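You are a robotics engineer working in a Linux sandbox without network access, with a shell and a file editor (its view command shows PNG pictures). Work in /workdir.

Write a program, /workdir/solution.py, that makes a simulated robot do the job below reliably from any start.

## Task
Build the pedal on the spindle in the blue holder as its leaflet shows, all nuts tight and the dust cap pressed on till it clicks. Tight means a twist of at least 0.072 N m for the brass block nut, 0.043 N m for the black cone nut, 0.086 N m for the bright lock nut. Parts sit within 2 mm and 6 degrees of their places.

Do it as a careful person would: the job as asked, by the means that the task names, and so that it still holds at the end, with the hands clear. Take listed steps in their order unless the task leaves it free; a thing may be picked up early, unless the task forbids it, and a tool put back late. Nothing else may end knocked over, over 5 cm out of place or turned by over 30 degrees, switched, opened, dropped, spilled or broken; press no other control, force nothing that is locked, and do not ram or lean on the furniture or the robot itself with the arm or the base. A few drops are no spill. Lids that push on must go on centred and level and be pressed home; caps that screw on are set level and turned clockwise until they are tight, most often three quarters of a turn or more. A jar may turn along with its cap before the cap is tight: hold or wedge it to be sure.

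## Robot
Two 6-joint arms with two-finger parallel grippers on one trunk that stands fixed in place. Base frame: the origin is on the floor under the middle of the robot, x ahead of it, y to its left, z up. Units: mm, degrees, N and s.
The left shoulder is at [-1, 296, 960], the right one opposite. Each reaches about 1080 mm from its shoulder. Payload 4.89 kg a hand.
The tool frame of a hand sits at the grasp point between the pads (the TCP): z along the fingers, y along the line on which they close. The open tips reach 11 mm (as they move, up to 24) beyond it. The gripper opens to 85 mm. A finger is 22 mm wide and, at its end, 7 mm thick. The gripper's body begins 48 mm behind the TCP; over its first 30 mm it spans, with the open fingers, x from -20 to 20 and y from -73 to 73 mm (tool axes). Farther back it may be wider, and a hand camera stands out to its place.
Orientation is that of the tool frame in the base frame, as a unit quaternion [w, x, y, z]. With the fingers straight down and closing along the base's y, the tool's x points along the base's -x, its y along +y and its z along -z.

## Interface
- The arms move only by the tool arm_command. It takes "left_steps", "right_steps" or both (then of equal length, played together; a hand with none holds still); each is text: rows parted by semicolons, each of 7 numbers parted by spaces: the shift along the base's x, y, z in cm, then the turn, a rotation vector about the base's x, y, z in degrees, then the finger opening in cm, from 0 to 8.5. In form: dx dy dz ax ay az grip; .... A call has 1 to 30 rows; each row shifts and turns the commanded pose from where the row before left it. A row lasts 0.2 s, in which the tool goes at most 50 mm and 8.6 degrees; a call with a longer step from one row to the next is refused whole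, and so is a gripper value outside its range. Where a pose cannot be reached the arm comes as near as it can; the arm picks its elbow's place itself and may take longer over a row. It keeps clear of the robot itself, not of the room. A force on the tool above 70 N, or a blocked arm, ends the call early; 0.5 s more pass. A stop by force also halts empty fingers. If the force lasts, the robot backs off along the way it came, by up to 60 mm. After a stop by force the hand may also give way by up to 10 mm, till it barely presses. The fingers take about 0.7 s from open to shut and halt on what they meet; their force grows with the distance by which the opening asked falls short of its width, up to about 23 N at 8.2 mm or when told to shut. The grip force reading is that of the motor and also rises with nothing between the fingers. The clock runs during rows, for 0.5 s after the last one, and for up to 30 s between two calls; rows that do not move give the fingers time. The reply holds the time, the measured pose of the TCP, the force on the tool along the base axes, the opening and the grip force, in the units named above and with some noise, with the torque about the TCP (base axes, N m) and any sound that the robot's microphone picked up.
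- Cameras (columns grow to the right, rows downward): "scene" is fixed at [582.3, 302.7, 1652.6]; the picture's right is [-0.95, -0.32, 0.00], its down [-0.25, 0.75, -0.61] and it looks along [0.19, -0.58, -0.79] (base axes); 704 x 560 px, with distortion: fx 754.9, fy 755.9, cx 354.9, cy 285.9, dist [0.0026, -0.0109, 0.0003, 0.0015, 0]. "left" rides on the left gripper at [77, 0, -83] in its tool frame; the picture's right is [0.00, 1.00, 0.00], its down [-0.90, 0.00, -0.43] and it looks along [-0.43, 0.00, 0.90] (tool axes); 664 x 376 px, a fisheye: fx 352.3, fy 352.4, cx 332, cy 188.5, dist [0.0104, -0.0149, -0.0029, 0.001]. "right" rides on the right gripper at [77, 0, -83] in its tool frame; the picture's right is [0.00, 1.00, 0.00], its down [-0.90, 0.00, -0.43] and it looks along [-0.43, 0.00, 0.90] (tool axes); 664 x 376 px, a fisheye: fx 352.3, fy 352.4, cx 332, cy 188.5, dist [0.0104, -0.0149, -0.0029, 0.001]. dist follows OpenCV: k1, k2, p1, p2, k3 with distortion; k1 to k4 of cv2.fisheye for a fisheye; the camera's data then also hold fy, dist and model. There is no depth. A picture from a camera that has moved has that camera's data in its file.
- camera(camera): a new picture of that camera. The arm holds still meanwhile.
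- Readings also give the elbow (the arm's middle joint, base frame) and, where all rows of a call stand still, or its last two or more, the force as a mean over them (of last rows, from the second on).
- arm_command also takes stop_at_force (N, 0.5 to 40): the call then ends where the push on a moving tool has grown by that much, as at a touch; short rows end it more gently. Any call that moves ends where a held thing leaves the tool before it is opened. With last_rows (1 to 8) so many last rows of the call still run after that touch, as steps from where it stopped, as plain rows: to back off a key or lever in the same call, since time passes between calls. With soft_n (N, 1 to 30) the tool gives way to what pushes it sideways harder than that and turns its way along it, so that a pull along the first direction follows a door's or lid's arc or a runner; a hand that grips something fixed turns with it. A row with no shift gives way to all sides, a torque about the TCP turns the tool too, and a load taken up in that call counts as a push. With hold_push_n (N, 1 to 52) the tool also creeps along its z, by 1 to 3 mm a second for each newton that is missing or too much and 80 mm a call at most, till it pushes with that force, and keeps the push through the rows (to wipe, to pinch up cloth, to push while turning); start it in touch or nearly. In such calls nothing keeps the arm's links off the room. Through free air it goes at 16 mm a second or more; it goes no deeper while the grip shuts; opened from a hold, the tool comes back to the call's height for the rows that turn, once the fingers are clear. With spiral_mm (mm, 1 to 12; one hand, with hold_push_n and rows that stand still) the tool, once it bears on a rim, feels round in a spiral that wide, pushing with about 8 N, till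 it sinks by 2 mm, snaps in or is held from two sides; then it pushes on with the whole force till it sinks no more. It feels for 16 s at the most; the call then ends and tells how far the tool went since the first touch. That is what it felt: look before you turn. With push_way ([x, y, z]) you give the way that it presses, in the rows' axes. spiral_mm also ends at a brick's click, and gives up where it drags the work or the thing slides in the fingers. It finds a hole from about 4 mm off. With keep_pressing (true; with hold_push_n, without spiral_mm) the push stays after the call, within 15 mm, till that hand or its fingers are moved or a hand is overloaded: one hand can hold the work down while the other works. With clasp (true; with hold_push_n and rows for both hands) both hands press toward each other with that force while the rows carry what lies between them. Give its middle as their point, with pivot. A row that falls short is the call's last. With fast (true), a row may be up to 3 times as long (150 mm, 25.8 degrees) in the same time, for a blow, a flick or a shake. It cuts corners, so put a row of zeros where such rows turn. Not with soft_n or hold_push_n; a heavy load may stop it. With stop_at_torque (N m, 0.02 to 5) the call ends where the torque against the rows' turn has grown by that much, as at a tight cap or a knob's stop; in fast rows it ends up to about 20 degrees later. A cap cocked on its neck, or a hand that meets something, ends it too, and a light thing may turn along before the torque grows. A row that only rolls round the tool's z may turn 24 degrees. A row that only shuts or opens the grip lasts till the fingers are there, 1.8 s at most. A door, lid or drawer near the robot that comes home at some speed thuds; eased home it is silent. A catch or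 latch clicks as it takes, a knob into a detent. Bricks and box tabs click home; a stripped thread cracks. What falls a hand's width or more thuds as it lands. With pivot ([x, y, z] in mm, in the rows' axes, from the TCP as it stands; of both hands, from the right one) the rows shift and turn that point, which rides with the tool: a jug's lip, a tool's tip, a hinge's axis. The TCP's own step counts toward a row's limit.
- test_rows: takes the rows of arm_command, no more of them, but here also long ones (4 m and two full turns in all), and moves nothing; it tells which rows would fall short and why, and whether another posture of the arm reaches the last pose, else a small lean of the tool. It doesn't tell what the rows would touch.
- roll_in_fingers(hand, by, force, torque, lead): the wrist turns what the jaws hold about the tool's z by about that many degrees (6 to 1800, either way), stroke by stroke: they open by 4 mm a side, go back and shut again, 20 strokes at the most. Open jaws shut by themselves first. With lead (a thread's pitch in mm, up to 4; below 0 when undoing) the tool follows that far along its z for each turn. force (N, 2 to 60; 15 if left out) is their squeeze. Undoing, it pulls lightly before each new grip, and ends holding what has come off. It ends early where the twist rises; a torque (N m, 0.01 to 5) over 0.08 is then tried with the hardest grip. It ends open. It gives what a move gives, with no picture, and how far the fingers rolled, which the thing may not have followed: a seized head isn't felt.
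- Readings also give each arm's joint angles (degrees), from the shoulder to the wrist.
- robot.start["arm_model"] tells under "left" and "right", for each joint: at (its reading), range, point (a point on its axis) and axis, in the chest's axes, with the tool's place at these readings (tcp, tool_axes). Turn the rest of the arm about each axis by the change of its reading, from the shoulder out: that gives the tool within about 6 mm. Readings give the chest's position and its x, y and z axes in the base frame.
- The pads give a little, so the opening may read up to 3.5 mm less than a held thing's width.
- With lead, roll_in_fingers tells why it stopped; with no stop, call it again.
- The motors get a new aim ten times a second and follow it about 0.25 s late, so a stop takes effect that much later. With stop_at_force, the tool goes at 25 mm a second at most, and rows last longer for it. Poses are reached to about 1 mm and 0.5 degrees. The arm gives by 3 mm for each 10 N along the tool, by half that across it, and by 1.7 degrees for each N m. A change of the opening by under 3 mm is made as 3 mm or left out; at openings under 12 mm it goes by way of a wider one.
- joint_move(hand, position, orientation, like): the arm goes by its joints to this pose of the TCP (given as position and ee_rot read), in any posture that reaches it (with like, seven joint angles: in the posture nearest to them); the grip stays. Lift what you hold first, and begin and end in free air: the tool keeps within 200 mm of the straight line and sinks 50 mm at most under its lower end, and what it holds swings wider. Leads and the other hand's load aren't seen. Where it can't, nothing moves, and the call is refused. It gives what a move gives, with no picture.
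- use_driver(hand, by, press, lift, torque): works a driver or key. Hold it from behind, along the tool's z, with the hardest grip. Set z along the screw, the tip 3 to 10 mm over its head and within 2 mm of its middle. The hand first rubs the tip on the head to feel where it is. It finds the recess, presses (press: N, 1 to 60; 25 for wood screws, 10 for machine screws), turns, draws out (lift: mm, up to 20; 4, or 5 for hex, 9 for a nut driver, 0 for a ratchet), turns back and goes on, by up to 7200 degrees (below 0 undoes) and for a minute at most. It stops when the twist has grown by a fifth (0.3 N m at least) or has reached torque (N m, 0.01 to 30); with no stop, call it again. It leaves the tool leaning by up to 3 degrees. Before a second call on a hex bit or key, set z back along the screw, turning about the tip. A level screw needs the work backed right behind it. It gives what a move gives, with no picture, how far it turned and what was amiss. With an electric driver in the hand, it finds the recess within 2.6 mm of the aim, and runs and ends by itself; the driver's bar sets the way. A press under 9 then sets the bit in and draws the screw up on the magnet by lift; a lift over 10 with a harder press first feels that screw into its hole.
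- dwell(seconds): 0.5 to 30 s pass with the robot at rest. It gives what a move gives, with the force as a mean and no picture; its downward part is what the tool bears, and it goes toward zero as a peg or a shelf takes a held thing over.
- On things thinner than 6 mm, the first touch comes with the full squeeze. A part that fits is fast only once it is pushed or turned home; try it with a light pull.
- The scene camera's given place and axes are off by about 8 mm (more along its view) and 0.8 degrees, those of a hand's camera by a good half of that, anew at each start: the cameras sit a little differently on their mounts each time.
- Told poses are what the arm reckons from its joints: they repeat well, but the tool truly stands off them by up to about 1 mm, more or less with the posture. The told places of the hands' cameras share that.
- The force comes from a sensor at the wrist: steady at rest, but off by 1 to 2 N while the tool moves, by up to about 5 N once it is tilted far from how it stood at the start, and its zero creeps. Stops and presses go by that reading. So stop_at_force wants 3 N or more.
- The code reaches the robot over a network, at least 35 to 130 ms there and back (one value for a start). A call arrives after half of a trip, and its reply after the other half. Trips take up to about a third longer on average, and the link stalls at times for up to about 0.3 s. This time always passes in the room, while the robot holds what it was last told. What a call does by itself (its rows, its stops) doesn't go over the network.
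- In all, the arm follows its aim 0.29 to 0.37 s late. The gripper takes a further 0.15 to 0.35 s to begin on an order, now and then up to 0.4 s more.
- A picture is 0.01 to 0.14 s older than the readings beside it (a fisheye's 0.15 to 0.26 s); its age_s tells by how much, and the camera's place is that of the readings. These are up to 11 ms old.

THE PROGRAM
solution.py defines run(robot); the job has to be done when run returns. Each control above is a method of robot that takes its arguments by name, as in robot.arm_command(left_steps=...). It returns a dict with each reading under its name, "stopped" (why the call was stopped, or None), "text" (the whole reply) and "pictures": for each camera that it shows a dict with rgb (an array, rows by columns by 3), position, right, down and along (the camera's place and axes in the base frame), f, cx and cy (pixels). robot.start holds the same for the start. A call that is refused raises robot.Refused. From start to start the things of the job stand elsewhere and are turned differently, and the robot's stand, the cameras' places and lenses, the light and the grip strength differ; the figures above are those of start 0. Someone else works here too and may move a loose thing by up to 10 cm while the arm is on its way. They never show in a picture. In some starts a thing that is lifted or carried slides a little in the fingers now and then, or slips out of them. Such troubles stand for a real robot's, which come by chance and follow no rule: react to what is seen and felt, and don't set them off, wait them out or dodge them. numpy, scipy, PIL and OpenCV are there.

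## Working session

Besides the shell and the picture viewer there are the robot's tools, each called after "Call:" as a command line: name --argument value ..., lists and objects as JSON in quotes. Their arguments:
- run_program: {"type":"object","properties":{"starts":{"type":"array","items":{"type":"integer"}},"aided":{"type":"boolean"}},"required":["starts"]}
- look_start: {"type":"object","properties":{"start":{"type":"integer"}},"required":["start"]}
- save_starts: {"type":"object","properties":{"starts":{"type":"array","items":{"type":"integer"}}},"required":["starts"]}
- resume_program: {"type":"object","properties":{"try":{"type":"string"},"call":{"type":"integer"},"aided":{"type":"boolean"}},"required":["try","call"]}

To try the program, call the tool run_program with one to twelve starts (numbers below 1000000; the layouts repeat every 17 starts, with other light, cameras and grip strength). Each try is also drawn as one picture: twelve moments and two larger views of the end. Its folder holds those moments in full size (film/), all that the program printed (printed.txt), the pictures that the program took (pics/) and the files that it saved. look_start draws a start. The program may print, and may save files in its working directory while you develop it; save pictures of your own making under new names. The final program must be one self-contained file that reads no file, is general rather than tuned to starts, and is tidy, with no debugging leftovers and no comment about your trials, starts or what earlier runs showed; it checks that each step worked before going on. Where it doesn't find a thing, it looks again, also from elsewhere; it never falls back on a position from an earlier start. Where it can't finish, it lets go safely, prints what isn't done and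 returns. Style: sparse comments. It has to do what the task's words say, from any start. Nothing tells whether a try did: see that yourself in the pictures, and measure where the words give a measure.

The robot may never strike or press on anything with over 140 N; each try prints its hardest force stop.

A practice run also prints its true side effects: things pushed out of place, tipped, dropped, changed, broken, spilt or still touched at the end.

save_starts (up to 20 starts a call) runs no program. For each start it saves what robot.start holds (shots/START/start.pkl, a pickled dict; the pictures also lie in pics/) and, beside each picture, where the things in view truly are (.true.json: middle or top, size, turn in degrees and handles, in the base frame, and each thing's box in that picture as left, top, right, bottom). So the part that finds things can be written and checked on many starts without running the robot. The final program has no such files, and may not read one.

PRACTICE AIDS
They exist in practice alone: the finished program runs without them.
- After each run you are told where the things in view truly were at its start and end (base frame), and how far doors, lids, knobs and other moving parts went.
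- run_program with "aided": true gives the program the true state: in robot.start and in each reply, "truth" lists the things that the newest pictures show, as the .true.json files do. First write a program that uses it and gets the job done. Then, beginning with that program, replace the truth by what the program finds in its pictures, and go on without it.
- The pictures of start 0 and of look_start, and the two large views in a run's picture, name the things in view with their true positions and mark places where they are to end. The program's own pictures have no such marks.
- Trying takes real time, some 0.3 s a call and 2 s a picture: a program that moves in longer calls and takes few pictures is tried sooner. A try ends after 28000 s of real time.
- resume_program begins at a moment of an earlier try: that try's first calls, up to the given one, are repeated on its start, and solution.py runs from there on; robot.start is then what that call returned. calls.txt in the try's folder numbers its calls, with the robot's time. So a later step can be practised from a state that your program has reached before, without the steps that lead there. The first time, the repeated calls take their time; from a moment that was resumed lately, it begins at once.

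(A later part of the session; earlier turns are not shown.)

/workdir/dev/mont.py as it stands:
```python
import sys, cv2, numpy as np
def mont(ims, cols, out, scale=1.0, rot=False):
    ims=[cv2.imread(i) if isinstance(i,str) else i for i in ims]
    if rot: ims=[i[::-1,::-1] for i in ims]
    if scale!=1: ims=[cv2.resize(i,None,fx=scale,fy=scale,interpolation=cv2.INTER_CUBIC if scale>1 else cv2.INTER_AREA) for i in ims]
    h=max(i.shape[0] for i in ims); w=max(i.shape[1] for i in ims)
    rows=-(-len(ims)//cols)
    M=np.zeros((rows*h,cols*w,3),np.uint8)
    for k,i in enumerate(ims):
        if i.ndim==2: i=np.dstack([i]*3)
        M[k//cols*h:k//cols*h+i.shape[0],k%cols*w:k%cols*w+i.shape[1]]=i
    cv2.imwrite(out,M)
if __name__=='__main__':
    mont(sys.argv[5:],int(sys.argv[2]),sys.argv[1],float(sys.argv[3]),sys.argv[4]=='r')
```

```bash
cd /workdir/dev; cat p91_hand.py
```

```text
# ---------------------------------------------------------------- taking hold

# Width between the pads, height of the hold on the part, and how far a pad reaches below that height.
RING_HOLDS = {SEAL: (22, 2, 4), CAGE: (16.4, 1.8, 4), LOWER_CUP: (22, 0.9, 4), UPPER_CUP: (22, 10.1, 4),
              WASHER: (15.8, 1, 4), BRASS_NUT: (11, 5.5, 4.8), CONE_NUT: (13, 6.5, 4.8), LOCK_NUT: (12, 4.5, 4.2)}


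class Grasp:
    """A way to hold a part: the tool's pose G in the part's frame.

    The part rests turned by rest (0 upright, 90 lying, 180 upside down); the pads' lowest corner is then depth below its axis at height."""

    def __init__(self, width, height, depth, yaw, lean, cost, rest=0, shallow=False):
        self.width, self.pitch, self.cost, self.shallow = width, wrap(rest + lean), cost, shallow
        self.kind = width, height, depth, rest, lean
        slant = np.radians(abs(lean))
        inset = min(depth / (2 * np.sin(slant) + 1e-6), 11)
        back = min((depth - inset * np.sin(slant)) / np.cos(slant), 25)
        self.G = pose(height * Z, hand_rot(yaw, self.pitch)) @ pose([np.sign(lean) * (inset - 11), 0, back - pad_tip(width)])


def ring_grasps(shape):
    width, height, depth = RING_HOLDS[shape]
    leans = ((-35, 0), (-28, 2), (-43, 2), (-52, 5), (-18, 6), (0, 8), (-62, 9), (-70, 10))
    yaws = range(0, 360, 60 if shape in NUTS else 15)
    found = [Grasp(width, height, depth, yaw, lean, cost) for yaw in yaws for lean, cost in leans]
    if shape in NUTS:
        found += [Grasp(width, height - 1.5, depth + 1.2, yaw, lean, cost - 0.5) for yaw in yaws for lean, cost in leans]
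        found += [Grasp(width * 1.15, shape.size[2] / 2, 4, yaw + 30, lean, 20, -90) for yaw in yaws for lean in (47, 38, 28, 20, 0)]
        found += [Grasp(width * 1.15, shape.size[2] / 2, 4, yaw + 30, lean, 20, 90) for yaw in yaws for lean in (-47, -38)]
        return found
    low = max(height, 1.8), max(height, 1.8) - 1
    if shape is not UPPER_CUP:
        found += [Grasp(width, *low, yaw, lean, 12 - lean / 6, shallow=True) for yaw in yaws for lean in (0, -10, -18, -26, -38)]
    if shape in (LOWER_CUP, UPPER_CUP):
        on_flange = (9.2, 0.8) if shape is UPPER_CUP else (height, depth)
        found += [Grasp(width, *on_flange, yaw, lean, 20, 180, shape is UPPER_CUP) for yaw in yaws for lean in (-45, -35, -25, 0)]
        found += [Grasp(width, height, 4, yaw, lean, 20, 90 * side) for yaw in (0, 180) for side in (-1, 1) for lean in range(-45, 50, 15)]
    return found


@functools.cache
def grasps(shape):
    if shape in RING_HOLDS:
        return ring_grasps(shape)
    leans = (0, -15, 15, -30, 30, -45, 45, -60, 60)
    if shape is PLATE:
        return ([Grasp(27.8, 1.3, 4.2, yaw, lean, abs(lean + 30) / 10) for yaw in (0, 180) for lean in leans[:7]]
                + [Grasp(width, 2, 1, yaw, lean, cost + abs(lean) / 6, shallow=True) for lean in (0, -12, 12, -30)
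                   for width, yaw, cost in ((27.8, 0, 10), (27.8, 180, 10), (72, 90, 20), (72, 270, 20))])
    sides, heights, depth, lying_heights, lying_depths = {
        BARREL: ([(16, yaw) for yaw in range(0, 360, 15)], (72, 50), 14, (70, 55, 40, 25, 10), (6.5,)),
        CAP: ([(25.8, yaw) for yaw in range(0, 360, 15)], (14, 11), 9, (11, 15, 19), (9, 6)),
        FRAME: ([(57.6, 90), (57.6, 270)], (70, 60, 45, 30), 9, (60, 70, 45, 33, 24), (9, 7, 5.5, 4, 2)),
        BLOCK: ([(24.6, 0), (21.6, 90), (24.6, 180), (21.6, 270)], (58, 66, 41), 12, (58, 68, 41, 25, 13), (10, 6))}[shape]
    found = [Grasp(width, height, depth, yaw, lean, abs(lean + 10 * (shape is BARREL)) / 10 + abs(height - heights[0]) / 15)
             for (width, yaw), height, lean in itertools.product(sides, heights, leans)]
    for (width, yaw), height, d, rest, lean in itertools.product(sides, lying_heights, lying_depths, (-90, 90), leans):
        if shape not in ROUND or yaw % 180 == 0:
            found.append(Grasp(width, height, d, yaw, lean, abs(rest + lean) / 10 + abs(height - lying_heights[0]) / 15 + 10 / d, rest, d < 3))
    if shape is CAP:
        found += [Grasp(width, 9, 7, yaw, lean, 20, 180) for width, yaw in sides for lean in (-45, -35, 35, 0)]
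    width, middle, depth = {FRAME: (2.6, 3.7, -3), CAP: (23, 11.5, 4)}.get(shape, (shape.size[2], shape.middle[2], 1 if shape is BARREL else 3))
    for roll, yaw in itertools.product(range(0, 360, 15), (0, 180)):
        if shape is not FRAME or abs(wrap(roll, 180)) < 40:
            found.append(Grasp(width, 0, depth, yaw, 0, 20))
            found[-1].G, found[-1].kind = pose(middle * Z, rz(roll) @ turn(90 * X)) @ found[-1].G, (width, middle, depth, roll, yaw)
    return found


@functools.cache
def hull_of(shape):
    return ConvexHull(shape.skin)


def settled(shape, down):
    """The rotation in which a part comes to rest when it is laid down with about that direction of its own downward."""
    planes = hull_of(shape).equations
    for _ in range(2):
        near = planes[angle_between(planes[:, :3], down) <= max(35, angle_between(planes[:, :3], down).min())]
        down = near[np.argmax(near[:, :3] @ shape.middle + near[:, 3]), :3]
    return swing(down, -Z)


def stretch(T, way, length, step=6.0):
    return np.array([shifted(T, way * d) for d in np.linspace(0, length, int(np.ceil(length / step)) + 1)])


def hand_yaw(T):
    return bearing(np.cross(T[:3, 1], Z))


class Handler(Worker):
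    def way_in(self, part, grasp, others):
        """How to come at a part with a grasp, clear of the other things' points: (cost, opening, way out), or None."""
        world, T = self.world, part.T @ grasp.G
        if T[2, 2] > -0.45 or abs(T[2, 1]) > 0.5 or world.room(T) < 0 or world.clearance(T, grasp.width, others) < 0.3:
            return None
        everything = np.vstack([others, place(part.T, part.shape.skin).astype(np.float32)])
        for gap, extra in ((5, 0), (3, 1), (2, 3)):
            opening = min(grasp.width + 2 * gap, 85)
            for way in (Z, -T[:3, 2]):
                path = stretch(T, way, 45)
                least = world.clearance(path, opening, everything, floor=0.8)
                if least >= 0.8 and world.room(path).min() >= 0:
                    lift = stretch(shifted(T, 4 * Z), Z, 56)
                    if world.room(lift).min() >= 0 and world.clearance(lift, grasp.width, others, floor=0.8) >= 0.8:
                        return extra + max(0, 2.5 - least) + max(0, 20 - world.room(T)) / 10 + 5 * abs(T[2, 1]), opening, way
        return None

    def choose(self, part, onward, price=lambda grasp: grasp.cost):
        """The best grasp that can take the part and for which onward gives a plan (its cost first)."""
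        best, known, start = None, {}, part.T
        others = self.world.points([part])
        others = others[norm(others - part.middle) < 340]
        ends = [start] + [start @ end_for_end(part.shape)] * int(part.shape in REVERSIBLE and start[2, 2] < 0.5)
        for grasp, part.T in itertools.product(sorted(grasps(part.shape), key=price), ends):
            if price(grasp) == np.inf or best and price(grasp) + min(plan[0] for plan in known.values() if plan) >= best[0]:
                break
            key = grasp.kind if part.shape in ROUND + NUTS else grasp
            way = self.way_in(part, grasp, others) if known.get(key, True) else None
            if way and key not in known:
                known[key] = onward(inv(grasp.G), grasp.width)
            if way and known[key]:
                cost = price(grasp) + way[0] + known[key][0] + abs(wrap(hand_yaw(part.T @ grasp.G) - 90)) / 120
                if best is None or cost < best[0]:
                    best = cost, part.T, grasp, way[1], way[2]
        part.T = best[1] if best else start
        print('  choose', part.name, best and (round(best[0], 1), best[2].kind, round(hand_yaw(part.T @ best[2].G)), best[3], best[4]))  #dbg
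        return best and best[2:]

    def close_in(self, T, way, distance, force=6):
        """Comes to T against way from distance away, in shorter and shorter legs that trim the sideways error."""
        for left in [d for d in (9, 2.5) if d < distance - 2] + [0]:
            if self.arm.line(shifted(T, way * left), step=5 if left > 5 else 1.3, stop_at_force=force):
                return False
        return True

    def grips(self):
        return self.arm.width > self.arm.grip + 2.5

    def check_grip(self):
        if not self.grips():
            raise Slipped('the %s has left the fingers' % self.held.name)

    def pick(self, part, grasp, opening, way):
        arm, shape = self.arm, part.shape
        checked, part.doubtful = part.checked, True
        arm.fingers(opening)
        self.travel(shifted(part.T @ grasp.G, way * 45))
        view = self.look()
        T, score = fit(shape, part.T, [view], upright_freedom(1.5, 0, 2 * (shape not in ROUND)), fineness(shape))
        print('  pre', part.name, T[:3, 3] - part.T[:3, 3], round(score, 2))  #dbg
        show('pre ' + part.name, view, [(shape, T)])  #dbg
        if score > 0.3 and norm(T[:3, 3] - part.T[:3, 3]) < (2 if checked else 4):
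            part.T = T
        elif not checked or score < 0.2:
            raise Failed('the %s is not seen where it was' % part.name)
        goal = part.T @ grasp.G
        if not self.close_in(goal, way, 45) and norm(arm.p - goal[:3, 3]) > 2:
            arm.shift(30 * way, step=10)
            raise Failed('the hand met something on its way to the ' + part.name)
        if grasp.shallow:
            arm.fingers(grasp.width + 4)
            arm.shift(-3 * Z, step=0.5, stop_at_force=3)
        self.hold = inv(arm.T) @ part.T
        arm.fingers(max(grasp.width - 9, 0))
        arm.feel()
        print('  width', arm.width, grasp.width, arm.p - goal[:3, 3], arm.force)  #dbg
        if abs(arm.width - grasp.width) > 2.6:
            arm.fingers(opening)
            arm.shift(45 * way, step=10)
            raise Failed('the fingers did not get the ' + part.name)
        point = place(grasp.G, [0, 0, pad_tip(grasp.width)])
        R = swing(self.hold[:3, :3] @ grasp.G[:3, 1], Y) @ self.hold[:3, :3]
        self.hold = pose(place(self.hold, point) * [1, 0, 1] - R @ point, R)
        self.held, self.grasp = part, grasp
        if arm.shift(10 * Z, step=3, stop_at_force=20) or arm.shift(50 * Z, step=12):
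            self.check_grip()
            raise Failed('the %s is caught' % part.name)
        self.check_grip()

    def measure_hold(self, view):
        """Finds how the held part lies between the fingers, which may have let it slide."""
        self.check_grip()
        shape, side = self.held.shape, view.tool[:3, 1]
        P, ahead = view.tool @ self.hold, unit(np.cross(side, Z))
        long = shape in TALL + (PLATE,)
        near = freedom([0.6 * side, 1.2 * ahead], [1.2 * side] * long + [Z] * (shape is PLATE))
        wide = freedom([0.6 * side, 3 * ahead] + [3 * Z] * (shape in TALL), [5 * side] + [4 * Z] * (shape is PLATE))
        Q, score = fit(shape, P, [view], near, fineness(shape))
        slid, slid_score = fit(shape, P, [view], wide, fineness(shape), rounds=3, tries=60)
        axes = np.array([ahead, side, Z]).T  #dbg
        print('  inhand', *[x for A, s in ((Q, score), (slid, slid_score)) for x in ((place(A, shape.middle) - place(P, shape.middle)) @ axes, (turn_of(A[:3, :3] @ P[:3, :3].T) @ axes)[1:].round(1), round(s, 2))])  #dbg
        if slid_score > max(score + 0.1, 0.4):
            Q = slid
        self.hold = inv(view.tool) @ Q
        return Q

    def let_go(self, T):
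        self.arm.fingers(self.grasp.width + 7)
        self.held.T, self.held = T, None

    def way_to_rest(self, part, hold, width, upright=True):
        """Where on the free table a part held so can be stood up, or else laid down: (cost, its pose there), or None."""
        world, shape = self.world, part.shape
        rest = np.eye(4) if upright else resting(shape, settled(shape, unit(hold[2, :3] * [1, 1, 0])))
        hand = shifted(rest, Z * (world.table + (3 if shape in TALL else 10))) @ inv(hold)
        if hand[2, 2] > -0.3 or world.height_of(hand, width + 7) < 0.5:
            return None
        P = world.points([part])
        heading = 90 - hand_yaw(hand) if upright else 90 - bearing(rest[:, 2])
        for number, spot in enumerate(world.free_spots(part)[:10]):
            for yaw in heading + np.array([0, -90, 180, 90] if upright else [0, 45, -45, 90]):
                there = pose(spot * [1, 1, 0], rz(yaw))
                T = there @ hand
                if world.room(stretch(T, Z, 60)).min() > 10 and world.clearance(stretch(T, -T[:3, 2], 40), width + 7, P, floor=0.5) >= 0.5:
                    return number / 10, shifted(there @ rest, world.table * Z)
        return None

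    def set_down(self):
        """Puts the held part on a free spot, upright if it can, where it can be taken afresh."""
        arm, part = self.arm, self.held
        plan = self.way_to_rest(part, self.hold, self.grasp.width) or self.way_to_rest(part, self.hold, self.grasp.width, False)
        if plan is None:
            raise Failed('there is no spot to put the %s down' % part.name)
        rest = plan[1]
        self.travel(shifted(rest, 28 * Z) @ inv(self.hold))
        view = self.look()
        Q = self.measure_hold(view)
        show('stand', view, [(part.shape, Q)])  #dbg
        arm.line(shifted(rest, 14 * Z) @ inv(self.hold), step=4, stop_at_force=3)
        touched = arm.line(shifted(rest, -7 * Z) @ inv(self.hold), step=1.2, stop_at_force=3)
        print('  set', bool(touched), (arm.T @ self.hold)[:3, 3] - rest[:3, 3])  #dbg
        self.check_grip()
        self.let_go(rest)
        arm.shift(-40 * arm.T[:3, 2], step=10)
        part.doubtful = True

    def way_to_shift(self, part):
        """A grasp with which a part can be stood up on the free table, or failing that laid down there."""
        upright = lambda grasp: 2 * angle_between(part.T[:3, :3] @ grasp.G[:3, 2], -Z) / 30 + grasp.cost / 4
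        return (self.choose(part, lambda hold, width: self.way_to_rest(part, hold, width))
                or part.T[2, 2] < 0.9 and self.choose(part, lambda hold, width: self.way_to_rest(part, hold, width, False), upright))

    def fetch(self, part, onward=None):
        """Takes a part with a hold for which onward has a plan, after putting it right on the table if need be.

        Without onward it only gets the part to stand upright."""
        for _ in range(5):
            if self.held:
                self.set_down()
            part.checked = part.T is None or part.doubtful
            if part.checked:
                self.locate(part)
            if onward is None and part.T[2, 2] > 0.97:
                return None
            plan = onward and self.choose(part, onward, lambda grasp: grasp.cost if grasp.cost < 20 and -73 < grasp.pitch < 33 else np.inf)
            if plan:
                return self.pick(part, *plan)
            plan = self.way_to_shift(part)
            if not plan:
                part.doubtful = True
                break
            self.pick(part, *plan)
        raise Failed('the %s cannot be reached' % part.name)

    def withdraw(self):
        """After a mishap: takes note of a lost part and raises the hand clear of the work."""
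        arm, world = self.arm, self.world
        arm.feel()
        if self.held and not self.grips():
            self.held.T, self.held = None, None
        lowest = arm.p[2] - 25 if self.held is None else place(arm.T @ self.hold, self.held.shape.skin)[:, 2].min()
        rise = world.table + SPINDLE_TOP + 12 - lowest
        if rise > 0:
            path = stretch(arm.T, Z, rise)
            ways = [T for T, room in zip(path, np.minimum.accumulate(world.room(path))) if room > -5] or [arm.T]
            if arm.line(ways[-1], step=5, stop_at_force=15) and not self.held:
                arm.shift(-30 * arm.T[:3, 2], step=5, stop_at_force=15)
        if self.held and not self.grips():
            self.held.T, self.held = None, None
```

```bash
cd /workdir/dev; cat p92_job.py
```

```text
# ---------------------------------------------------------------- building

class Step:
    """A part's place: its height over the holder's underside, or on a bolt (0 for both) over the frame's."""

    def __init__(self, name, height, bolt=None, probe=None, twist=None):
        self.name, self.height, self.bolt, self.twist = name, height, bolt, twist
        self.probe = probe  # finger opening and height at which the fingertips meet the seated ring


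PITCH, THREAD, PLATE_HEIGHT = 1.0, 6.0, 86.9
STEPS = [Step('dust seal', 29.4, probe=(17.5, 33.4)), Step('ball cage', 33.2, probe=(12.2, 36.8)),
         Step('lower cup', 33.3, probe=(15.5, 39.4)), Step('frame', 33.6), Step('barrel', 39.6),
         Step('tread block', 5, bolt=1), Step('tread block', 5, bolt=-1), Step('end plate', PLATE_HEIGHT, bolt=0),
         Step('brass nut', 89.6, bolt=1, twist=0.072), Step('brass nut', 89.6, bolt=-1, twist=0.072),
         Step('upper cup', 114.8, probe=(15.5, 125.8)), Step('ball cage', 121.4, probe=(12.2, 125.8)),
         Step('cone nut', 126.2, twist=0.043), Step('washer', 135.2, probe=(12.2, 137.3)),
         Step('lock nut', 137.1, twist=0.086), Step('dust cap', 126)]
SEARCH = [0.8 * ring * (rz(360 * k / count) @ X) for ring, count in ((1, 6), (2, 10), (3, 14)) for k in range(count)]


class Builder(Handler):
    def part(self, name, fitted=False):
        return next(p for p in self.world.parts if p.name == name and p.fitted == fitted)

    def pedal(self, skip=()):
        return [(p.shape, p.T) for p in self.world.parts if p.fitted and p not in skip] + [(SPINDLE, self.world.holder)]

    def target(self, step):
        """Where a step's part comes to rest on its rod, and the rod's tip: its shape, pose and height."""
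        if step.bolt is None:
            base, tip = self.world.holder, SPINDLE_TIP
        elif step.twist:
            base, tip = self.part('end plate', True).T @ pose(-PLATE_HEIGHT * Z), BOLT_TIPS[step.bolt]
        else:
            base, tip = self.part('frame', True).T, BOLT_TIPS[step.bolt]
        seat = base @ pose([BOLT * (step.bolt or 0), 0, step.height + THREAD * bool(step.twist)])
        return seat, tip, base, base[2, 3] + tip.bounds[1, 2]

    def way_down(self, part, hold, width, seat, top):
        """How to bring a held part down a rod from height top: (cost, the part's pose at its seat, drop left), or None."""
        world, options = self.world, []
        P = world.points([part])
        P = P[norm(P - seat[:3, 3]) < 330]
        above = world.table + SPINDLE_TOP + 10 - seat[2, 3]
        for spin in range(0, 360, 15) if part.shape in ROUND + NUTS else (0, 180):
            T = seat @ pose(R=rz(spin)) @ inv(hold)
            room = world.room(np.array([T, shifted(T, Z * (above + 10)), self.sighting(T, above), shifted(T, -40 * T[:3, 2])])).min()
            if room >= 0:
                options.append((abs(wrap(hand_yaw(T) - 90)) / 90 + max(0, 20 - room) / 10, spin, T))
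        most = 0 if part.shape in NUTS + (CAP,) else min(13, max(top - seat[2, 3] - 3, 0))
        best = None
        for cost, spin, T in sorted(options, key=lambda option: option[0]):
            if best and cost > best[0]:
                break
            drop = np.inf
            for rise in np.r_[np.arange(above, 13, -6), 13, 11, 9:-1:-1]:
                if min(world.clearance(shifted(T, Z * rise), w, P) for w in (width, width + 7)) < 1:
                    break
                drop = rise
            if drop <= most and (best is None or cost + drop / 4 < best[0]):
                if world.clearance(stretch(shifted(T, Z * drop), -T[:3, 2], 40), width + 7, P, floor=1) >= 1:
                    best = cost + drop / 4, pose(R=rz(spin)), drop
        return best

    @staticmethod
    def sighting(T, rise, aside=28):
        """The hand above T and to one side, so that its camera sees the rod beside the held part."""
        return shifted(T, rise * Z + aside * unit(np.cross(T[:3, 1], Z)))

    def sight(self, step, spin):
        """Looks at the held part and the rod's tip in one picture; returns the part's seat as seen from there."""
        world, shape, looks = self.world, self.held.shape, 0
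        for aside in (28, 42, -30, 56, -44, 20):
            seat, tip, base, _ = self.target(step)
            T = self.sighting(seat @ spin @ inv(self.hold), world.table + SPINDLE_TOP + 10 - seat[2, 3], aside)
            around = place(inv(T @ self.hold) @ base, rings(3.5, [0]) + tip.solids[0].bounds.mean(0))
            hidden = shape.hides(around, place(inv(self.hold), self.mount[:3, 3])).any() and shape is not PLATE
            if (hidden and (looks or aside != 20)) or not self.route(T):
                continue
            self.travel(T)
            view, looks = self.look(), looks + 1
            held = [(shape, self.measure_hold(view))]
            if shape is BRASS_NUT:
                plate = self.part('end plate', True)
                T, score = fit(PLATE, plate.T, [view], upright_freedom(1, 0, 2.5), 1.1, others=held + self.pedal([plate]))
                print('  plate', (T - plate.T)[:2, 3], bearing(T[:, 0]).round(1), round(score, 2))  #dbg
                plate.T = T if score > 0.5 else plate.T
                seat, tip, base, _ = self.target(step)
            ways = upright_freedom(0.9 if looks == 1 else 1.3, 0, 1.0 * (shape is PLATE))
            T, score = fit(tip, base, [view], ways, 0.5, rounds=1, others=held + self.pedal())
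            off = norm((T @ inv(base) @ seat - seat)[:3, 3])
            print('  rod', aside, (T @ inv(base) @ seat - seat)[:2, 3], round(score, 2))  #dbg
            show('hand', view, held + [(tip, T)], place(held[0][1], shape.middle * .6) - aside * .36 * np.cross(view.tool[:3, 1], Z), 110 if shape in TALL or shape is PLATE else 75)  #dbg
            if score > 0.42 + 0.06 * off and off < 3.5:
                return T @ inv(base) @ seat @ spin
            if looks == 3:
                break
        if not looks:
            raise Failed('there is no clear way to the spindle')
        return seat @ spin

    def lower(self, seat, top, drop, taps):
        """Brings the held part down its rod, tapping round where it catches; returns how far above its seat it ends."""
        arm, world, shape = self.arm, self.world, self.held.shape
        end, slack = seat[2, 3] + drop, arm.force
        catches = [top, end + 3] + [world.table + SHOULDER] * (shape in (CAGE, LOWER_CUP, UPPER_CUP)) + [top - 19.5] * (shape is BLOCK)
        at = lambda z, d=0, yaw=0: shifted(seat, Z * (z - seat[2, 3]) + d) @ pose(R=rz(yaw)) @ inv(self.hold)
        height = lambda: (arm.T @ self.hold)[2, 3]

        def descend(to, d=0, yaw=0):
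            heights = [height()]
            while heights[-1] > to:
                slow = any(-3.5 < heights[-1] - z < 6 for z in catches)
                heights.append(max(heights[-1] - (1.2 if slow else 4), to))
            stopped = arm.follow(np.array([arm.T] + [at(z, d, yaw) for z in heights[1:] or heights]), stop_at_force=3.5)
            self.check_grip()
            return not stopped

        arm.line(at(world.table + SPINDLE_TOP + 10))
        if top - end < 6:
            # A nut goes on only a little way, so the rod's tip is first felt with its rim.
            aside = 2.5 * arm.T[:3, 1]
            if not (descend(top + 5, aside) and descend(top - 2, aside)) and height() > top - 1.5:
                print('  rim', round(height() - top, 1))  #dbg
                self.hold = inv(arm.T) @ shifted(arm.T @ self.hold, Z * (top - height()))
            arm.line(at(top + 4, aside))
            arm.line(at(top + 3))
        for to in (top + 7, top + 2.5, end - 2):
            if to < height() and not descend(to):
                break
        for _ in range(4):
            print('  lower', (height() - world.table).round(1), 'end', round(end - world.table, 1), (arm.p - at(height())[:3, 3])[:2], arm.force)  #dbg
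            first = stuck = height()
            if stuck < end + 1.4:
                break
            on_tip = stuck > top - 3
            slides_home = shape in ROUND and shape not in TALL and abs(stuck - world.table - SHOULDER) > 3
            for number, d in enumerate([0 * X] + SEARCH[:taps if on_tip else 0 if slides_home else 16]):
                yaw = (0, 2.5, -2.5)[number % 3] * (shape is BLOCK and not on_tip)
                arm.line(at(stuck + 2.8, d, yaw))
                if shape in NUTS and arm.force[2] < slack[2] - 4:
                    return 0.0
                if number and not on_tip and (arm.force - slack) @ unit(d) < -3.5:
                    continue
                descend(max(stuck - 3.5, end - 2), d, yaw)
                if height() < max(stuck - 2.4, end + 1.3):
                    print('   found', number, d[:2], round(height() - stuck, 1))  #dbg
                    seat = shifted(seat, d) @ pose(R=rz(yaw))
                    break
                stuck = np.clip(height(), stuck, first + 1)
            else:
                arm.line(at(stuck + 2.8))
                descend(end - 2)
                break
            if height() > end + 1.3:
                descend(end - 2)
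        return height() - seat[2, 3]

    def put_on(self, part, step, attempt):
        """Brings a part onto its rod and lets it go there."""
        arm = self.arm
        seat, _, _, top = self.target(step)
        onward = lambda hold, width: self.way_down(part, hold, width, seat, top)
        if self.held and attempt % 3 == 2:
            self.set_down()
        if not self.held:
            self.fetch(part, onward)
        plan = onward(self.hold, self.grasp.width)
        if plan is None:
            self.set_down()
            raise Failed('the %s lay badly in the fingers' % part.name)
        seat, drop = self.sight(step, plan[1]), plan[2]
        arm.clicked = False
        try:
            left = self.lower(seat, top, drop, 30 if attempt else 16)
        except Slipped:
            left = 0.0
        show('down', self.look(), [(part.shape, arm.T @ self.hold)])  #dbg
        if left > drop + 1.5 and (seat[2, 3] + left > top - 12 or not step.probe):
            raise Failed('the %s did not go down its rod' % part.name)
        if part.shape is CAP and self.grips():
            arm.rows(np.zeros((6, 3)), hold_push_n=8, push_way=[0, 0, -1])
        self.let_go(pose([*(arm.T @ self.hold)[:2, 3], seat[2, 3]], seat[:3, :3]) if step.twist else seat)
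        part.fitted = True
        if not step.probe:
            arm.shift(-40 * arm.T[:3, 2], step=12)

    def press_home(self, part, opening, top):
        """Feels with the fingertips astride the spindle how high a ring lies, and rubs it in if it hangs; False if it isn't there."""
        arm = self.arm
        seated = pose(self.world.holder[:3, 3]) @ Grasp(opening, top, 0, hand_yaw(arm.T), self.grasp.pitch, 0).G
        arm.shift(Z * (part.shape.size[2] + 7), step=6)
        arm.line(shifted(seated, Z * max(arm.p[2] - seated[2, 3], 7)), step=6)
        arm.fingers(opening)
        arm.line(shifted(seated, Z * min(arm.p[2] - seated[2, 3], 12)), step=3, stop_at_force=3)
        for radius in (0.9, 1.3, 1.6, 1.3, None):
            arm.line(shifted(seated, -4 * Z), step=1.2, stop_at_force=3)
            high = arm.p[2] - seated[2, 3]
            print('  probe', part.name, round(high, 1), arm.force)  #dbg
            if high < 1.7 or radius is None:
                break
            ring = [shifted(seated, Z * (high - 0.8) + radius * (rz(a) @ X)) for a in range(0, 720, 45)]
            arm.follow(np.array([arm.T] + ring + [shifted(seated, Z * (high + 2.5))]))
        arm.shift(6 * Z, step=6)
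        arm.fingers(self.grasp.width + 7)
        arm.shift(-40 * arm.T[:3, 2], step=12)
        if high >= 1.7:
            print('The %s lies %.1f mm high' % (part.name, high))
        return high > -1.6

    def seen_in_place(self, part):
        """Looks at the pedal from two sides, and from two more if in doubt, for whether a part is in its place."""
        ways = upright_freedom(0.8, 1.2, 2 * (part.shape not in ROUND))
        for first in (30, -120):
            views = self.views_of(part.middle + 20 * Z * (part.shape in TALL), 2, first)
            T, score = fit(part.shape, part.T, views, ways, fineness(part.shape), others=self.pedal([part]))
            print('  seat', part.name, T[:3, 3] - part.T[:3, 3], wrap(bearing(T[:, 0]) - bearing(part.T[:, 0])).round(1), round(score, 2))  #dbg
            for view in views: show('seat', view, [(part.shape, T)])  #dbg
            if score > 0.3 and norm((T - part.T)[:3, 3]) < 3:
                if part.shape is FRAME:
                    part.T = pose([*self.world.holder[:2, 3], part.T[2, 3]], T[:3, :3])
                return True
        return False

    def reach_nut(self, nut, look):
        """Brings the upright hand astride a nut's flats, with the wrist wound back for a long turn."""
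        arm, world = self.arm, self.world
        flats, P = RING_HOLDS[nut.shape][0], world.points([nut])
        P = P[norm(P - nut.middle) < 120]
        level = max(nut.shape.size[2] - 5, 1.5) + pad_tip(flats)
        hand = lambda yaw, rise=0: pose(nut.T[:3, 3] + Z * (level + rise), hand_rot(yaw))
        clear = lambda poses: world.clearance(np.array(poses), flats + 7, P, floor=1.2) >= 1.2
        first = arm.kin.solve(hand(0))[0][0] + 168
        yaws = first - (first - bearing(nut.T[:, 0])) % 60 - np.array([0, 60, 120])
        yaw = next((yaw for yaw in yaws if clear([hand(yaw)])), yaws[0])
        rise = next((r for r in (0, 9, 18, 27) if (r > 10 or not look) and clear([hand(a, r) for a in range(0, 180, 15)])), 36)
        if norm((arm.p - nut.middle)[:2]) > 4 or arm.T[2, 2] > -0.999:
            arm.fingers(flats + 7)
            self.travel(hand(yaw, rise))
        else:
            if rise:
                arm.shift(Z * (hand(0, rise)[2, 3] - arm.p[2]), step=12)
            arm.spin(yaw - arm.joints[0] + arm.joints[-1])
        if look:
            view = self.look()
            ways = freedom([0.8 * view.tool[:3, 1], 0.8 * view.tool[:3, 0] if nut.shape is BRASS_NUT else Z], [4 * Z])
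            T, score = max((fit(nut.shape, nut.T @ pose(R=rz(a)), [view], ways, 1.0, others=self.pedal([nut])) for a in (0, 20, -20)),
                           key=lambda found: found[1])
            print('   nut', (T - nut.T)[:3, 3], wrap(bearing(T[:, 0]) - bearing(nut.T[:, 0]), 60).round(1), round(score, 2))  #dbg
            show('nut', view, [(nut.shape, T)])  #dbg
            if score > 0.35 and norm((T - nut.T)[:3, 3]) < 4:
                nut.T = T
                yaw += wrap(bearing(T[:, 0]) - yaw, 60)
                yaw -= 60 * (yaw > first + 2)
        if rise:
            arm.line(hand(yaw, 7), step=5, stop_at_force=5)
        arm.line(hand(yaw), step=1.8, stop_at_force=4)
        if arm.p[2] > hand(yaw)[2, 3] + 2.5:
            raise Failed('the fingers met something beside the ' + nut.name)

    def tighten(self, nut, step):
        """Runs a nut down in long turns until it stops, and twists it there until it is tight; False if it isn't there."""
        arm, flats = self.arm, RING_HOLDS[nut.shape][0]
        floor = self.target(step)[0][2, 3] - THREAD
        stopped, firm, twists = False, 0, []
        for stroke in range(32):
            self.reach_nut(nut, stopped or stroke % 3 == 0 or stroke == 1)
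            zero = self.resting_twist() if stopped else 0
            arm.fingers(flats - 9)
            there = flats - 1.5 < arm.width < flats * 1.16 + 1.5
            before, high = arm.joints[-1], nut.T[2, 3] - floor
            z0 = arm.p[2]  #dbg
            twist, cammed = self.wrench(zero, 2.1 * step.twist) if there and stopped else (0, False)
            if twist > step.twist + 0.025:
                firm += 1 + cammed + 3 * (twist > 2.1 * step.twist)
            if twist > 0.055:
                twists.append(twist)
            elif there:
                speed = 8 if high < 1.3 else 22 if stroke else 11
                stopped = arm.spin(arm.joints[-1] - 166, speed, hold_push_n=3, stop_at_torque=0.065)
            turned = arm.joints[-1] - before
            nut.T = pose(nut.T[:3, 3] - Z * np.clip(PITCH * turned / 360, 0, max(high, 0)), rz(-turned * (not cammed)) @ nut.T[:3, :3])
            print('  stroke', stroke, 'z', round(nut.T[2, 3] - self.world.table, 1), 'dz', round(arm.p[2] - z0, 1), round(turned), bool(stopped), arm.width, arm.force, arm.moment[2])  #dbg
            stopped = bool(stopped) or high < 0.3
            arm.fingers(flats + 7)
            if not there or firm >= 4 or len(twists) > 6:
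                break
        arm.shift(36 * Z, step=12)
        if there and not twists:
            raise Hopeless('the %s does not get tight' % nut.name)
        if there and (max(twists) < step.twist + 0.02 or high > 2):
            print('The %s may not be home: it held %.3f N m, %.1f mm above its place' % (nut.name, max(twists), high))
        nut.T[2, 3] = floor
        return there

    def resting_twist(self):
        readings = []
        for _ in range(3):
            self.arm.rows(np.zeros(3))
            readings.append(self.arm.moment[2])
        return np.mean(readings)

    def wrench(self, zero, goal):
        """Turns the gripped nut on in small steps; returns the twist reached, and whether its corners forced the fingers apart."""
        arm, twists, narrowest = self.arm, [0.0], self.arm.width
        for _ in range(7):
            arm.spin(-3.5)
            twists.append(arm.moment[2] - zero)
            narrowest = min(narrowest, arm.width)
            cammed = arm.width > narrowest + 1
            if cammed or np.mean(twists[-2:]) > goal or len(twists) > 4 and max(twists) < 0.04:
                break
        print('  twist', np.round(twists[1:], 3), round(zero, 3), narrowest, arm.width)  #dbg
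        return np.convolve(twists, [0.5, 0.5]).max(), cammed

    def press_cap(self, cap):
        """Presses the cap with the shut fingertips, harder and harder, until it is heard to click or has sunk home."""
        arm = self.arm
        arm.fingers(0)
        T = pose(cap.T[:3, 3] + Z * (CAP.size[2] + pad_tip(0)), hand_rot(90))
        self.travel(shifted(T, 20 * Z))
        touched = not self.close_in(shifted(T, -4 * Z), Z, 24, 3)
        print('  touch', touched, arm.p - T[:3, 3])  #dbg
        for force in (8, 18, 30, 42, 52, 52):
            if touched and not (arm.clicked and force > 18):
                arm.rows(np.zeros((8, 3)), hold_push_n=force)
                print('  press', force, arm.p - T[:3, 3], arm.force)  #dbg
        sunk = arm.p[2] < T[2, 3] - 0.3
        arm.shift(40 * Z, step=10)
        return touched and (arm.clicked or sunk)

    def square_up(self):
        """Grips the pedal across its blocks, which turns it back from the holder's pins to the middle."""
        arm, holder = self.arm, self.world.holder
        T = pose(holder[:3, 3] + 116 * Z, hand_rot(bearing(holder[:, 0]) - 90))
        arm.fingers(85)
        self.travel(shifted(T, 32 * Z))
        if self.close_in(T, Z, 32, 4):
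            arm.fingers(67)
            print('  square', arm.width, arm.force, arm.moment)  #dbg
            arm.feel()
            arm.fingers(85)
        arm.shift(45 * Z, step=12)
        for part in self.world.parts:
            if part.fitted:
                x, _, z = place(inv(holder), part.T[:3, 3])
                part.T = holder @ pose([BOLT * round(x / BOLT), 0, z])

    def secure(self, part, step):
        """Makes a part fast where that is asked for; tells whether it is in its place."""
        if step.probe:
            return self.press_home(part, *step.probe)
        if step.twist:
            return self.tighten(part, step)
        return (part.shape is not CAP or self.press_cap(part)) and self.seen_in_place(part)

    def persist(self, action, times):
        """Calls action with the number of the attempt until it goes through; tells whether it did."""
        for attempt in range(times):
            try:
                action(attempt)
                return True
            except Failed as trouble:
                print('Trying again:', trouble)
                self.withdraw()
        return False

    def prepare(self):
        """Stands up the blocks and the cap if they lie, before the pedal is in the way."""
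        for part in self.world.parts:
            if part.shape in (BLOCK, CAP) and part.T is not None and part.T[2, 2] < 0.97:
                self.persist(lambda attempt: self.fetch(part), 3)
                if self.held and not self.persist(lambda attempt: self.set_down(), 3):
                    raise Hopeless('the %s cannot be put down' % part.name)

    def do(self, step):
        part = self.part(step.name)

        def fit_part(attempt):
            if not part.fitted:
                self.put_on(part, step, attempt)
            if not self.secure(part, step):
                part.fitted, part.doubtful = False, True
                part.T = part.T if part.shape is CAP else None
                raise Failed('the %s is not in its place' % part.name)

        if not self.persist(fit_part, 12):
            raise Hopeless('the %s could not be fitted' % step.name)
        if part.shape is UPPER_CUP:
            self.persist(lambda attempt: self.square_up(), 2)

    def retire(self):
        """Puts down what is still held and takes the hand clear of the work."""
        if self.world.table is not None:
            self.withdraw()
            if self.held:
                self.persist(lambda attempt: self.set_down(), 3)
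            self.persist(lambda attempt: self.travel(self.world.site @ pose([-200, 0, 250], hand_rot(0))), 3)


def run(robot):
    builder, left = Builder(robot), list(STEPS)
    try:
        builder.survey()
        builder.prepare()
        while left:
            builder.do(left[0])
            left.pop(0)
        print('The pedal is built.')
    except (Failed, Hopeless, robot.Refused) as trouble:
        print('Stopped: %s. Not done: %s.' % (trouble, ', '.join(step.name for step in left)))
    builder.retire()
```

```bash
cd /workdir/runs; ls; for s in 18 22 25 30; do echo == $s; wc -l 028_start$s/printed.txt; done; grep -n -v "stroke\|twist\|   nut" 028_start18/printed.txt | tail -75 | cut -c1-220
```

```text
002_start0
003_start0
004_start0
006_start0
008_start14
009_start14
010_start0
010_start1
010_start2
010_start3
010_start4
010_start5
010_start6
010_start7
011_start10
011_start11
011_start12
011_start13
011_start15
011_start16
011_start8
011_start9
012_start0
013_start0
014_start0
015_start0
016_start0
017_start0
018_start0
019_start0
020_start0
021_start0
022_start0
023_start0
024_start0
025_start0
026_start0
027_start17
027_start19
028_start18
028_start21
028_start22
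028_start25
028_start30
028_start32
== 18
289 028_start18/printed.txt
== 22
164 028_start22/printed.txt
== 25
11 028_start25/printed.txt
== 30
236 028_start30/printed.txt
215:  choose lock nut None
216:  choose lock nut None
217:Trying again: the lock nut cannot be reached
218:  inspect lock nut [ 441.18 -453.13  752.75] [-2.44  0.43  0.03] tilt 60.8 [0.2] 0.2
219:  dropped [([443.0, -450.0, 754.0], 0.24), ([582.0, -636.0, 748.0], 0.17), ([560.0, -66.0, 745.0], 0.43), ([671.0, -116.0, 753.0], 0.18), ([683.0, -124.0, 762.0], 0.25), ([839.0, -64.0, 743.0], 0.39), ([568.0, -129.0
220:  inspect lock nut [560.57 -65.84 744.13] [ 0.63  0.2  -0.78] tilt 88.1 [0.22] 0.22
221:  inspect lock nut [837.61 -64.78 745.94] [-1.14 -0.61  2.47] tilt 72.2 [0.3] 0.3
222:  inspect lock nut [ 686.64 -123.11  767.87] [3.35 1.01 5.61] tilt 80.0 [0.11] 0.11
223:  dropped [([838.0, -66.0, 744.0], 0.38), ([560.0, -66.0, 745.0], 0.43), ([583.0, -635.0, 752.0], 0.19), ([687.0, -119.0, 754.0], 0.19), ([690.0, -328.0, 771.0], 0.22), ([442.0, -451.0, 760.0], 0.28), ([672.0, -292.0
224:  inspect lock nut [561.19 -64.36 743.18] [ 1.36  1.79 -1.9 ] tilt 72.3 [0.24] 0.24
225:  inspect lock nut [839.54 -63.98 744.14] [ 1.46  2.01 -0.24] tilt 71.8 [0.28] 0.28
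226:  inspect lock nut [ 439.37 -450.52  754.63] [-2.96 -0.02 -5.23] tilt 81.6 [0.14] 0.14
227:  inspect lock nut [ 674.35 -291.78  747.23] [ 2.14 -0.14  0.52] tilt 67.1 [0.34] 0.34
228:  dropped [([443.0, -454.0, 755.0], 0.41), ([692.0, -330.0, 773.0], 0.18), ([563.0, -129.0, 756.0], 0.22), ([864.0, -274.0, 750.0], 0.17), ([581.0, -635.0, 750.0], 0.22), ([671.0, -291.0, 749.0], 0.33), ([838.0, -66.
229:  inspect lock nut [ 443.54 -453.94  752.17] [ 0.51 -0.06 -2.86] tilt 60.8 [0.37] 0.37
230:  choose lock nut None
231:  choose lock nut None
232:  choose lock nut None
233:Trying again: the lock nut cannot be reached
234:  inspect lock nut [ 438.55 -452.99  752.62] [-4.98  0.95  0.45] tilt 61.3 [0.19] 0.19
235:  dropped [([444.0, -450.0, 756.0], 0.24), ([560.0, -66.0, 745.0], 0.44), ([581.0, -636.0, 750.0], 0.16), ([671.0, -118.0, 754.0], 0.18), ([685.0, -124.0, 760.0], 0.24), ([837.0, -67.0, 746.0], 0.38), ([540.0, -454.0
236:  inspect lock nut [560.71 -66.05 743.77] [ 0.49  0.03 -0.82] tilt 88.5 [0.24] 0.24
237:  inspect lock nut [839.61 -66.53 747.7 ] [2.46 0.24 2.08] tilt 78.4 [0.15] 0.15
238:  inspect lock nut [ 660.11 -393.52  774.5 ] [-1.74  4.56  0.25] tilt 85.2 [0.23] 0.23
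239:  dropped [([838.0, -66.0, 745.0], 0.38), ([561.0, -67.0, 746.0], 0.38), ([438.0, -458.0, 752.0], 0.29), ([582.0, -634.0, 753.0], 0.19), ([694.0, -331.0, 770.0], 0.22), ([692.0, -117.0, 750.0], 0.2), ([672.0, -292.0,
240:  inspect lock nut [564.25 -65.72 743.15] [ 3.37  1.56 -3.13] tilt 86.6 [0.2] 0.2
241:  inspect lock nut [838.61 -64.12 744.5 ] [ 1.06  2.06 -0.23] tilt 71.3 [0.28] 0.28
242:  inspect lock nut [ 432.06 -459.63  751.73] [-5.92 -1.54 -0.38] tilt 86.6 [0.23] 0.23
243:  inspect lock nut [ 676.69 -292.16  747.63] [ 4.48 -0.66  0.72] tilt 67.1 [0.37] 0.37
244:  choose lock nut None
245:  choose lock nut None
246:  choose lock nut None
247:Trying again: the lock nut cannot be reached
248:  inspect lock nut [ 674.72 -293.1   747.45] [-1.97 -0.94 -0.18] tilt 56.9 [0.44] 0.44
249:  choose lock nut None
250:  choose lock nut None
251:  choose lock nut None
252:Trying again: the lock nut cannot be reached
253:  inspect lock nut [ 674.74 -292.82  748.02] [0.02 0.28 0.57] tilt 54.0 [0.43] 0.43
254:  choose lock nut None
255:  choose lock nut None
256:  choose lock nut None
257:Trying again: the lock nut cannot be reached
258:  inspect lock nut [ 674.45 -292.53  748.99] [-0.29  0.29  0.97] tilt 54.0 [0.47] 0.47
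259:  choose lock nut None
260:  choose lock nut None
261:  choose lock nut None
262:Trying again: the lock nut cannot be reached
263:  inspect lock nut [ 674.92 -292.05  749.46] [0.47 0.49 0.48] tilt 52.8 [0.41] 0.41
264:  choose lock nut None
265:  choose lock nut None
266:  choose lock nut None
267:Trying again: the lock nut cannot be reached
268:  inspect lock nut [ 673.61 -292.39  749.52] [-1.31 -0.34  0.06] tilt 54.0 [0.5] 0.5
269:  choose lock nut None
270:  choose lock nut None
271:  choose lock nut None
272:Trying again: the lock nut cannot be reached
273:  inspect lock nut [ 675.94 -293.49  747.4 ] [ 2.33 -1.1  -2.13] tilt 54.3 [0.42] 0.42
274:  choose lock nut None
275:  choose lock nut None
276:  choose lock nut None
277:Trying again: the lock nut cannot be reached
278:  inspect lock nut [ 675.91 -295.65  744.51] [-0.03 -2.16 -2.89] tilt 53.9 [0.46] 0.46
279:  choose lock nut None
280:  choose lock nut None
281:  choose lock nut None
282:Trying again: the lock nut cannot be reached
283:  inspect lock nut [ 673.09 -293.21  747.95] [-2.82  2.44  3.44] tilt 53.3 [0.44] 0.44
284:  choose lock nut None
285:  choose lock nut None
286:  choose lock nut None
287:Trying again: the lock nut cannot be reached
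288:........................................................................................................................................................................................................................
289:STOPPED at lock: Hopeless('the lock nut could not be fitted') cpu 203 real 3200
```

```bash
cd /workdir/dev; cat dbg.py x3.py mk.py dv.py
```

```text
import pickle, os, glob, time
np.set_printoptions(precision=2, suppress=True, linewidth=170, legacy='1.25')
class Counted:
    def __init__(s, robot, n=0, limit=300): s.__dict__.update(r=robot, n=n, left=limit, t0=time.time(), start=robot.start, Refused=robot.Refused)
    last = {}
    def __getattr__(s, k):
        f = getattr(s.r, k)
        def g(**kw):
            s.n += 1; s.left -= 1
            if s.left < 0 or time.time() - s.t0 > 16000: raise SystemExit('call or time limit')
            out = f(**kw)
            if k != 'camera':
                s.last = out
                odd = [l for l in out['text'].splitlines() if not l.startswith(('left', 'right', 'chest', 'clock')) and 'changed by as much' not in l and 'grew' not in l and 'torque' not in l and 'stops so far' not in l]
                if odd: print('  !!', s.n, odd)
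                with open('log.txt', 'a') as fh:
                    fh.write('%d %.1f %s %s -> p %s w %s F %s M %s | %s | %s\n' % (s.n, out.get('clock', 0), k, {a: (b if not isinstance(b, str) else '%d rows %s' % (b.count(';') + 1, b[:50])) for a, b in kw.items()},
                        out.get('right_position'), out.get('right_gripper_width'), out.get('right_mean force', out.get('right_wrist_force')), out.get('right_moment'), out.get('stopped'),
                        {a: b for a, b in out.items() if not a.startswith(('left', 'right', 'chest')) and a not in ('text', 'pictures', 'clock', 'stopped', 'truth')}))
            return out
        return g
class _P(pickle.Pickler):
    def persistent_id(s, o):
        if isinstance(o, Counted): return 'robot'
        if isinstance(o, Shape):
            for k, v in globals().items():
                if v is o: return k
        if isinstance(o, type) and globals().get(o.__name__) is o and o.__module__ == __name__: return o.__name__
        return None
def save(w, name):
    with open('ck_%s.pkl' % name, 'wb') as f: _P(f).dump(w)
    print('CK', name, 'call', w.robot.n, getattr(w.robot, 'last', {}).get('clock'))
    open('ck_%s.n' % name, 'w').write(str(w.robot.n))
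def restore(robot, path):
    class U(pickle.Unpickler):
        def persistent_load(s, k): return robot if k == 'robot' else globals()[k]
    if robot is not None: robot.n = int(open(path[:-3] + 'n').read())
    return U(open(path, 'rb')).load()
def overlay(view,items,centre,half=40,S=5,gamma=.7,spacing=1.5):
    u=np.round(view.px(centre)).astype(int)
    A=np.array([[S,0,S*(half-u[0])],[0,S,S*(half-u[1])]],float)
    im=cv2.warpAffine(np.ascontiguousarray(view.rgb[:,:,::-1]),A,(int(2*half*S),int(2*half*S)),flags=cv2.INTER_CUBIC)
    im=(255*(im/255.)**gamma).astype(np.uint8)
    for k,(sh,T) in enumerate(items):
        P,_=sh.edges(place(inv(T),view.eye),spacing)
        for q in view.px(place(T,P))@A[:,:2].T+A[:,2]:
            cv2.circle(im,tuple(np.round(q*16).astype(int)),12,[(0,0,255),(0,255,0),(255,0,255),(255,255,0)][k%4],-1,cv2.LINE_AA,4)
    return im[::-1,::-1].copy()
SHOWN = [0]
def show(label, view, items, centre=None, half=None):
    sh, T = items[0]
    centre = place(T, sh.middle) if centre is None else centre
    half = half or int(np.clip(norm(sh.size) * 0.7 * 350 / norm(view.eye - centre) + 12, 40, 180))
    im = overlay(view, items, centre, half, 180 / half, spacing=max(1.2, half / 35))
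    cv2.putText(im, label, (3, 14), 0, .45, (0, 255, 255)); SHOWN[0] += 1
    cv2.imwrite('ov_%03d.png' % SHOWN[0], im)
NAMES='seal cage cup frame barrel block1 block2 plate nut1 nut2 cup2 cage2 cone washer lock cap'.split()
def run(robot):
    robot=Counted(robot,limit=int(ARGS[3]) if len(ARGS)>3 else 2600); first,last=ARGS[:2]; n='survey'; t0=time.process_time()
    try:
        if first=='start':
            w=Builder(robot); w.survey(); save(w,'survey'); first='survey'
        else:
            w=restore(robot,glob.glob('/workdir/runs/%s*/ck_%s.pkl'%(ARGS[2],first))[0]); w.__class__=Builder; w.arm.clicked=False
        if first=='survey': w.prepare(); save(w,'prep'); first='prep'
        names=['prep']+NAMES
        for n,step in list(zip(NAMES,STEPS))[names.index(first):names.index(last)]:
            print('==',n); w.do(step); save(w,n)
        msg='DONE'
    except (Failed,Hopeless,robot.Refused) as e:
        msg='STOPPED at %s: %r'%(n,e)
    if last=='cap': w.retire()
    print('.'*3000+'\n'+msg,'cpu',round(time.process_time()-t0),'real',round(time.time()-robot.t0))
import glob,sys
src=''.join(open(f).read() for f in sorted(glob.glob('/workdir/dev/p[0-9]*_*.py')))
if len(sys.argv)>1:
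    src=src.replace('def run(robot)','def final_run(robot)')+'\n'+open('/workdir/dev/dbg.py').read()+'\nARGS=%r\n'%sys.argv[2:]+open('/workdir/dev/'+sys.argv[1]).read()
else:
    src=''.join(l for l in src.splitlines(True) if not l.rstrip().endswith('#dbg'))
compile(src,'s','exec'); open('/workdir/solution.py','w').write(src.rstrip()+'\n')
import pickle, glob, json, sys, os, time
for f in sorted(glob.glob('/workdir/dev/p[0-9]*_*.py')): exec(compile(open(f).read(), f, 'exec'))
exec(compile(open('/workdir/dev/dbg.py').read(),'dbg.py','exec'))
from mont import mont
np.set_printoptions(precision=2, suppress=True, linewidth=170, legacy="1.25")
def truth(start):
    T={}
    for c in ['scene','left','right']:
        for t in json.load(open(f'/workdir/shots/{start%17}/pics/000_{c}.true.json'))['things']:
            T[(t['name'],tuple(t['centre']))]=t
    return list(T.values())
def raw_survey(start):
    D=pickle.load(open(sorted(glob.glob(f'/workdir/runs/*_start{start}/survey.pkl'))[-1],'rb'))
    V=[View(v['pic'],v['w']) for v in D['views']]
    M=np.array([inv(pose(v['p'],v['R']))@w.told for v,w in zip(D['views'],V)])
    told=pose(M[:,:3,3].mean(0),Rot.from_matrix(M[:,:3,:3]).mean().as_matrix())
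    return V,told,D
def mv_mount(start):
    fn=f'/workdir/dev/cache/mv{start}.pkl'; os.makedirs('/workdir/dev/cache',exist_ok=True)
    V,told,D=raw_survey(start)
    if not os.path.exists(fn):
        for v in V: v.mount(told,told)
        m=matched_rays(V); tools=np.array([v.tool for v in V])
        mk=lambda x: pose(told[:3,3]+x[:3],turn(x[3:6])@told[:3,:3])
        x=np.zeros(6)
        for lim,fs in ((20,2),(3,.4)):
            k=abs(epipolar_errors(tools@mk(x),m))<lim; mm=[c[k] for c in m]
            x=least_squares(lambda x: np.r_[epipolar_errors(tools@mk(x),mm),x[:3]/5,x[3:]/.5],x,loss='cauchy',f_scale=fs).x
        print(start,x,np.median(abs(epipolar_errors(tools@mk(x),mm))).round(2),k.sum())
        pickle.dump((mk(x),mm),open(fn,'wb'))
    M=pickle.load(open(fn,'rb'))[0]
    for v in V: v.mount(told,M)
    cast=colour_cast(V[:3],740)
    for v in V: v.colour-=cast
    return V,told,M
def ortho(views,o,a,b,ra,rb,s=4,agg=np.median):
    g=grid(np.arange(*ra,1/s),np.arange(*rb,1/s)); P=np.asarray(o)+g[...,:1]*a+g[...,1:]*b
    L=[]
    for v in views:
        uv=v.px(P); c=sample(v.rgb.astype(np.float32),uv); c[sample(v.free,uv)<.9]=np.nan; L.append(c)
    import warnings; warnings.simplefilter('ignore')
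    return np.nan_to_num(np.nanmedian(L,0))[:,:,::-1].astype(np.uint8)
def load_pic(f,told,M,opening=85.2):
    p=json.load(open(f[:-3]+'json')); p['rgb']=cv2.imread(f)[:,:,::-1].copy()
    return View(p,opening).mount(told,M)
def lab(im,ra,rb,s,step=5,g=.7):
    im=(255*(im/255.)**g).astype(np.uint8).copy()
    for a in np.arange(np.ceil(ra[0]/step)*step,ra[1],step):
        cv2.putText(im,'%g'%a,(0,int((a-ra[0])*s)+4),0,.4,(0,0,255))
        for b in np.arange(np.ceil(rb[0]/step)*step,rb[1],step): cv2.circle(im,(int((b-rb[0])*s),int((a-ra[0])*s)),1,(0,255,255),-1)
    for b in np.arange(np.ceil(rb[0]/step)*step,rb[1],step): cv2.putText(im,'%g'%b,(int((b-rb[0])*s)-6,12),0,.4,(0,0,255))
    return im
def side(v,o,ra,rb,s=8,step=5):
    d=unit((np.asarray(o)-v.eye)*[1,1,0])
    return lab(ortho([v],o,-Z,np.cross(d,Z),ra,rb,s),ra,rb,s,step)
def top(vs,o,yaw,ra,rb,s=8,step=5):
    return lab(ortho(vs,o,rz(yaw)@-X,rz(yaw)@-Y,ra,rb,s),ra,rb,s,step)
def hcat(ims,out):
    h=max(i.shape[0] for i in ims)
    M=np.hstack([np.pad(i,((0,h-i.shape[0]),(0,4),(0,0))) for i in ims])
    if out: cv2.imwrite(out,M)
    return M
GOOD=(0,1,2,4,5,7,8,9,10,11,14,15,16)
def known_of(s):
    site,B=pickle.load(open(f'/workdir/dev/cache/site{s}.pkl','rb'))
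    K=[(HOLDER,site@pose(R=rz(90)))]
    for (st,parts),T in zip(BOARDS,B): K+=[(BOARD,T),(st,T)]+[(sh,T@at) for _,sh,at in parts]
    return site,K
def ck(run,name): return restore(None,glob.glob(f'/workdir/runs/{run}*/ck_{name}.pkl')[0])
def pic(run,n,w,opening=None):
    d=glob.glob(f'/workdir/runs/{run}*')[0]
    if opening is None:
        opening=[float(l.split(' w ')[1].split()[0]) for l in open(d+'/log.txt') if int(l.split()[0])<n][-1]
    v=load_pic(f'{d}/pics/{n:03d}_right.png',w.told_mount,w.mount,opening); v.colour-=w.cast; return v
def picnums(run): return [int(os.path.basename(f)[:3]) for f in sorted(glob.glob(f'/workdir/runs/{run}*/pics/*_right.png'))]
```

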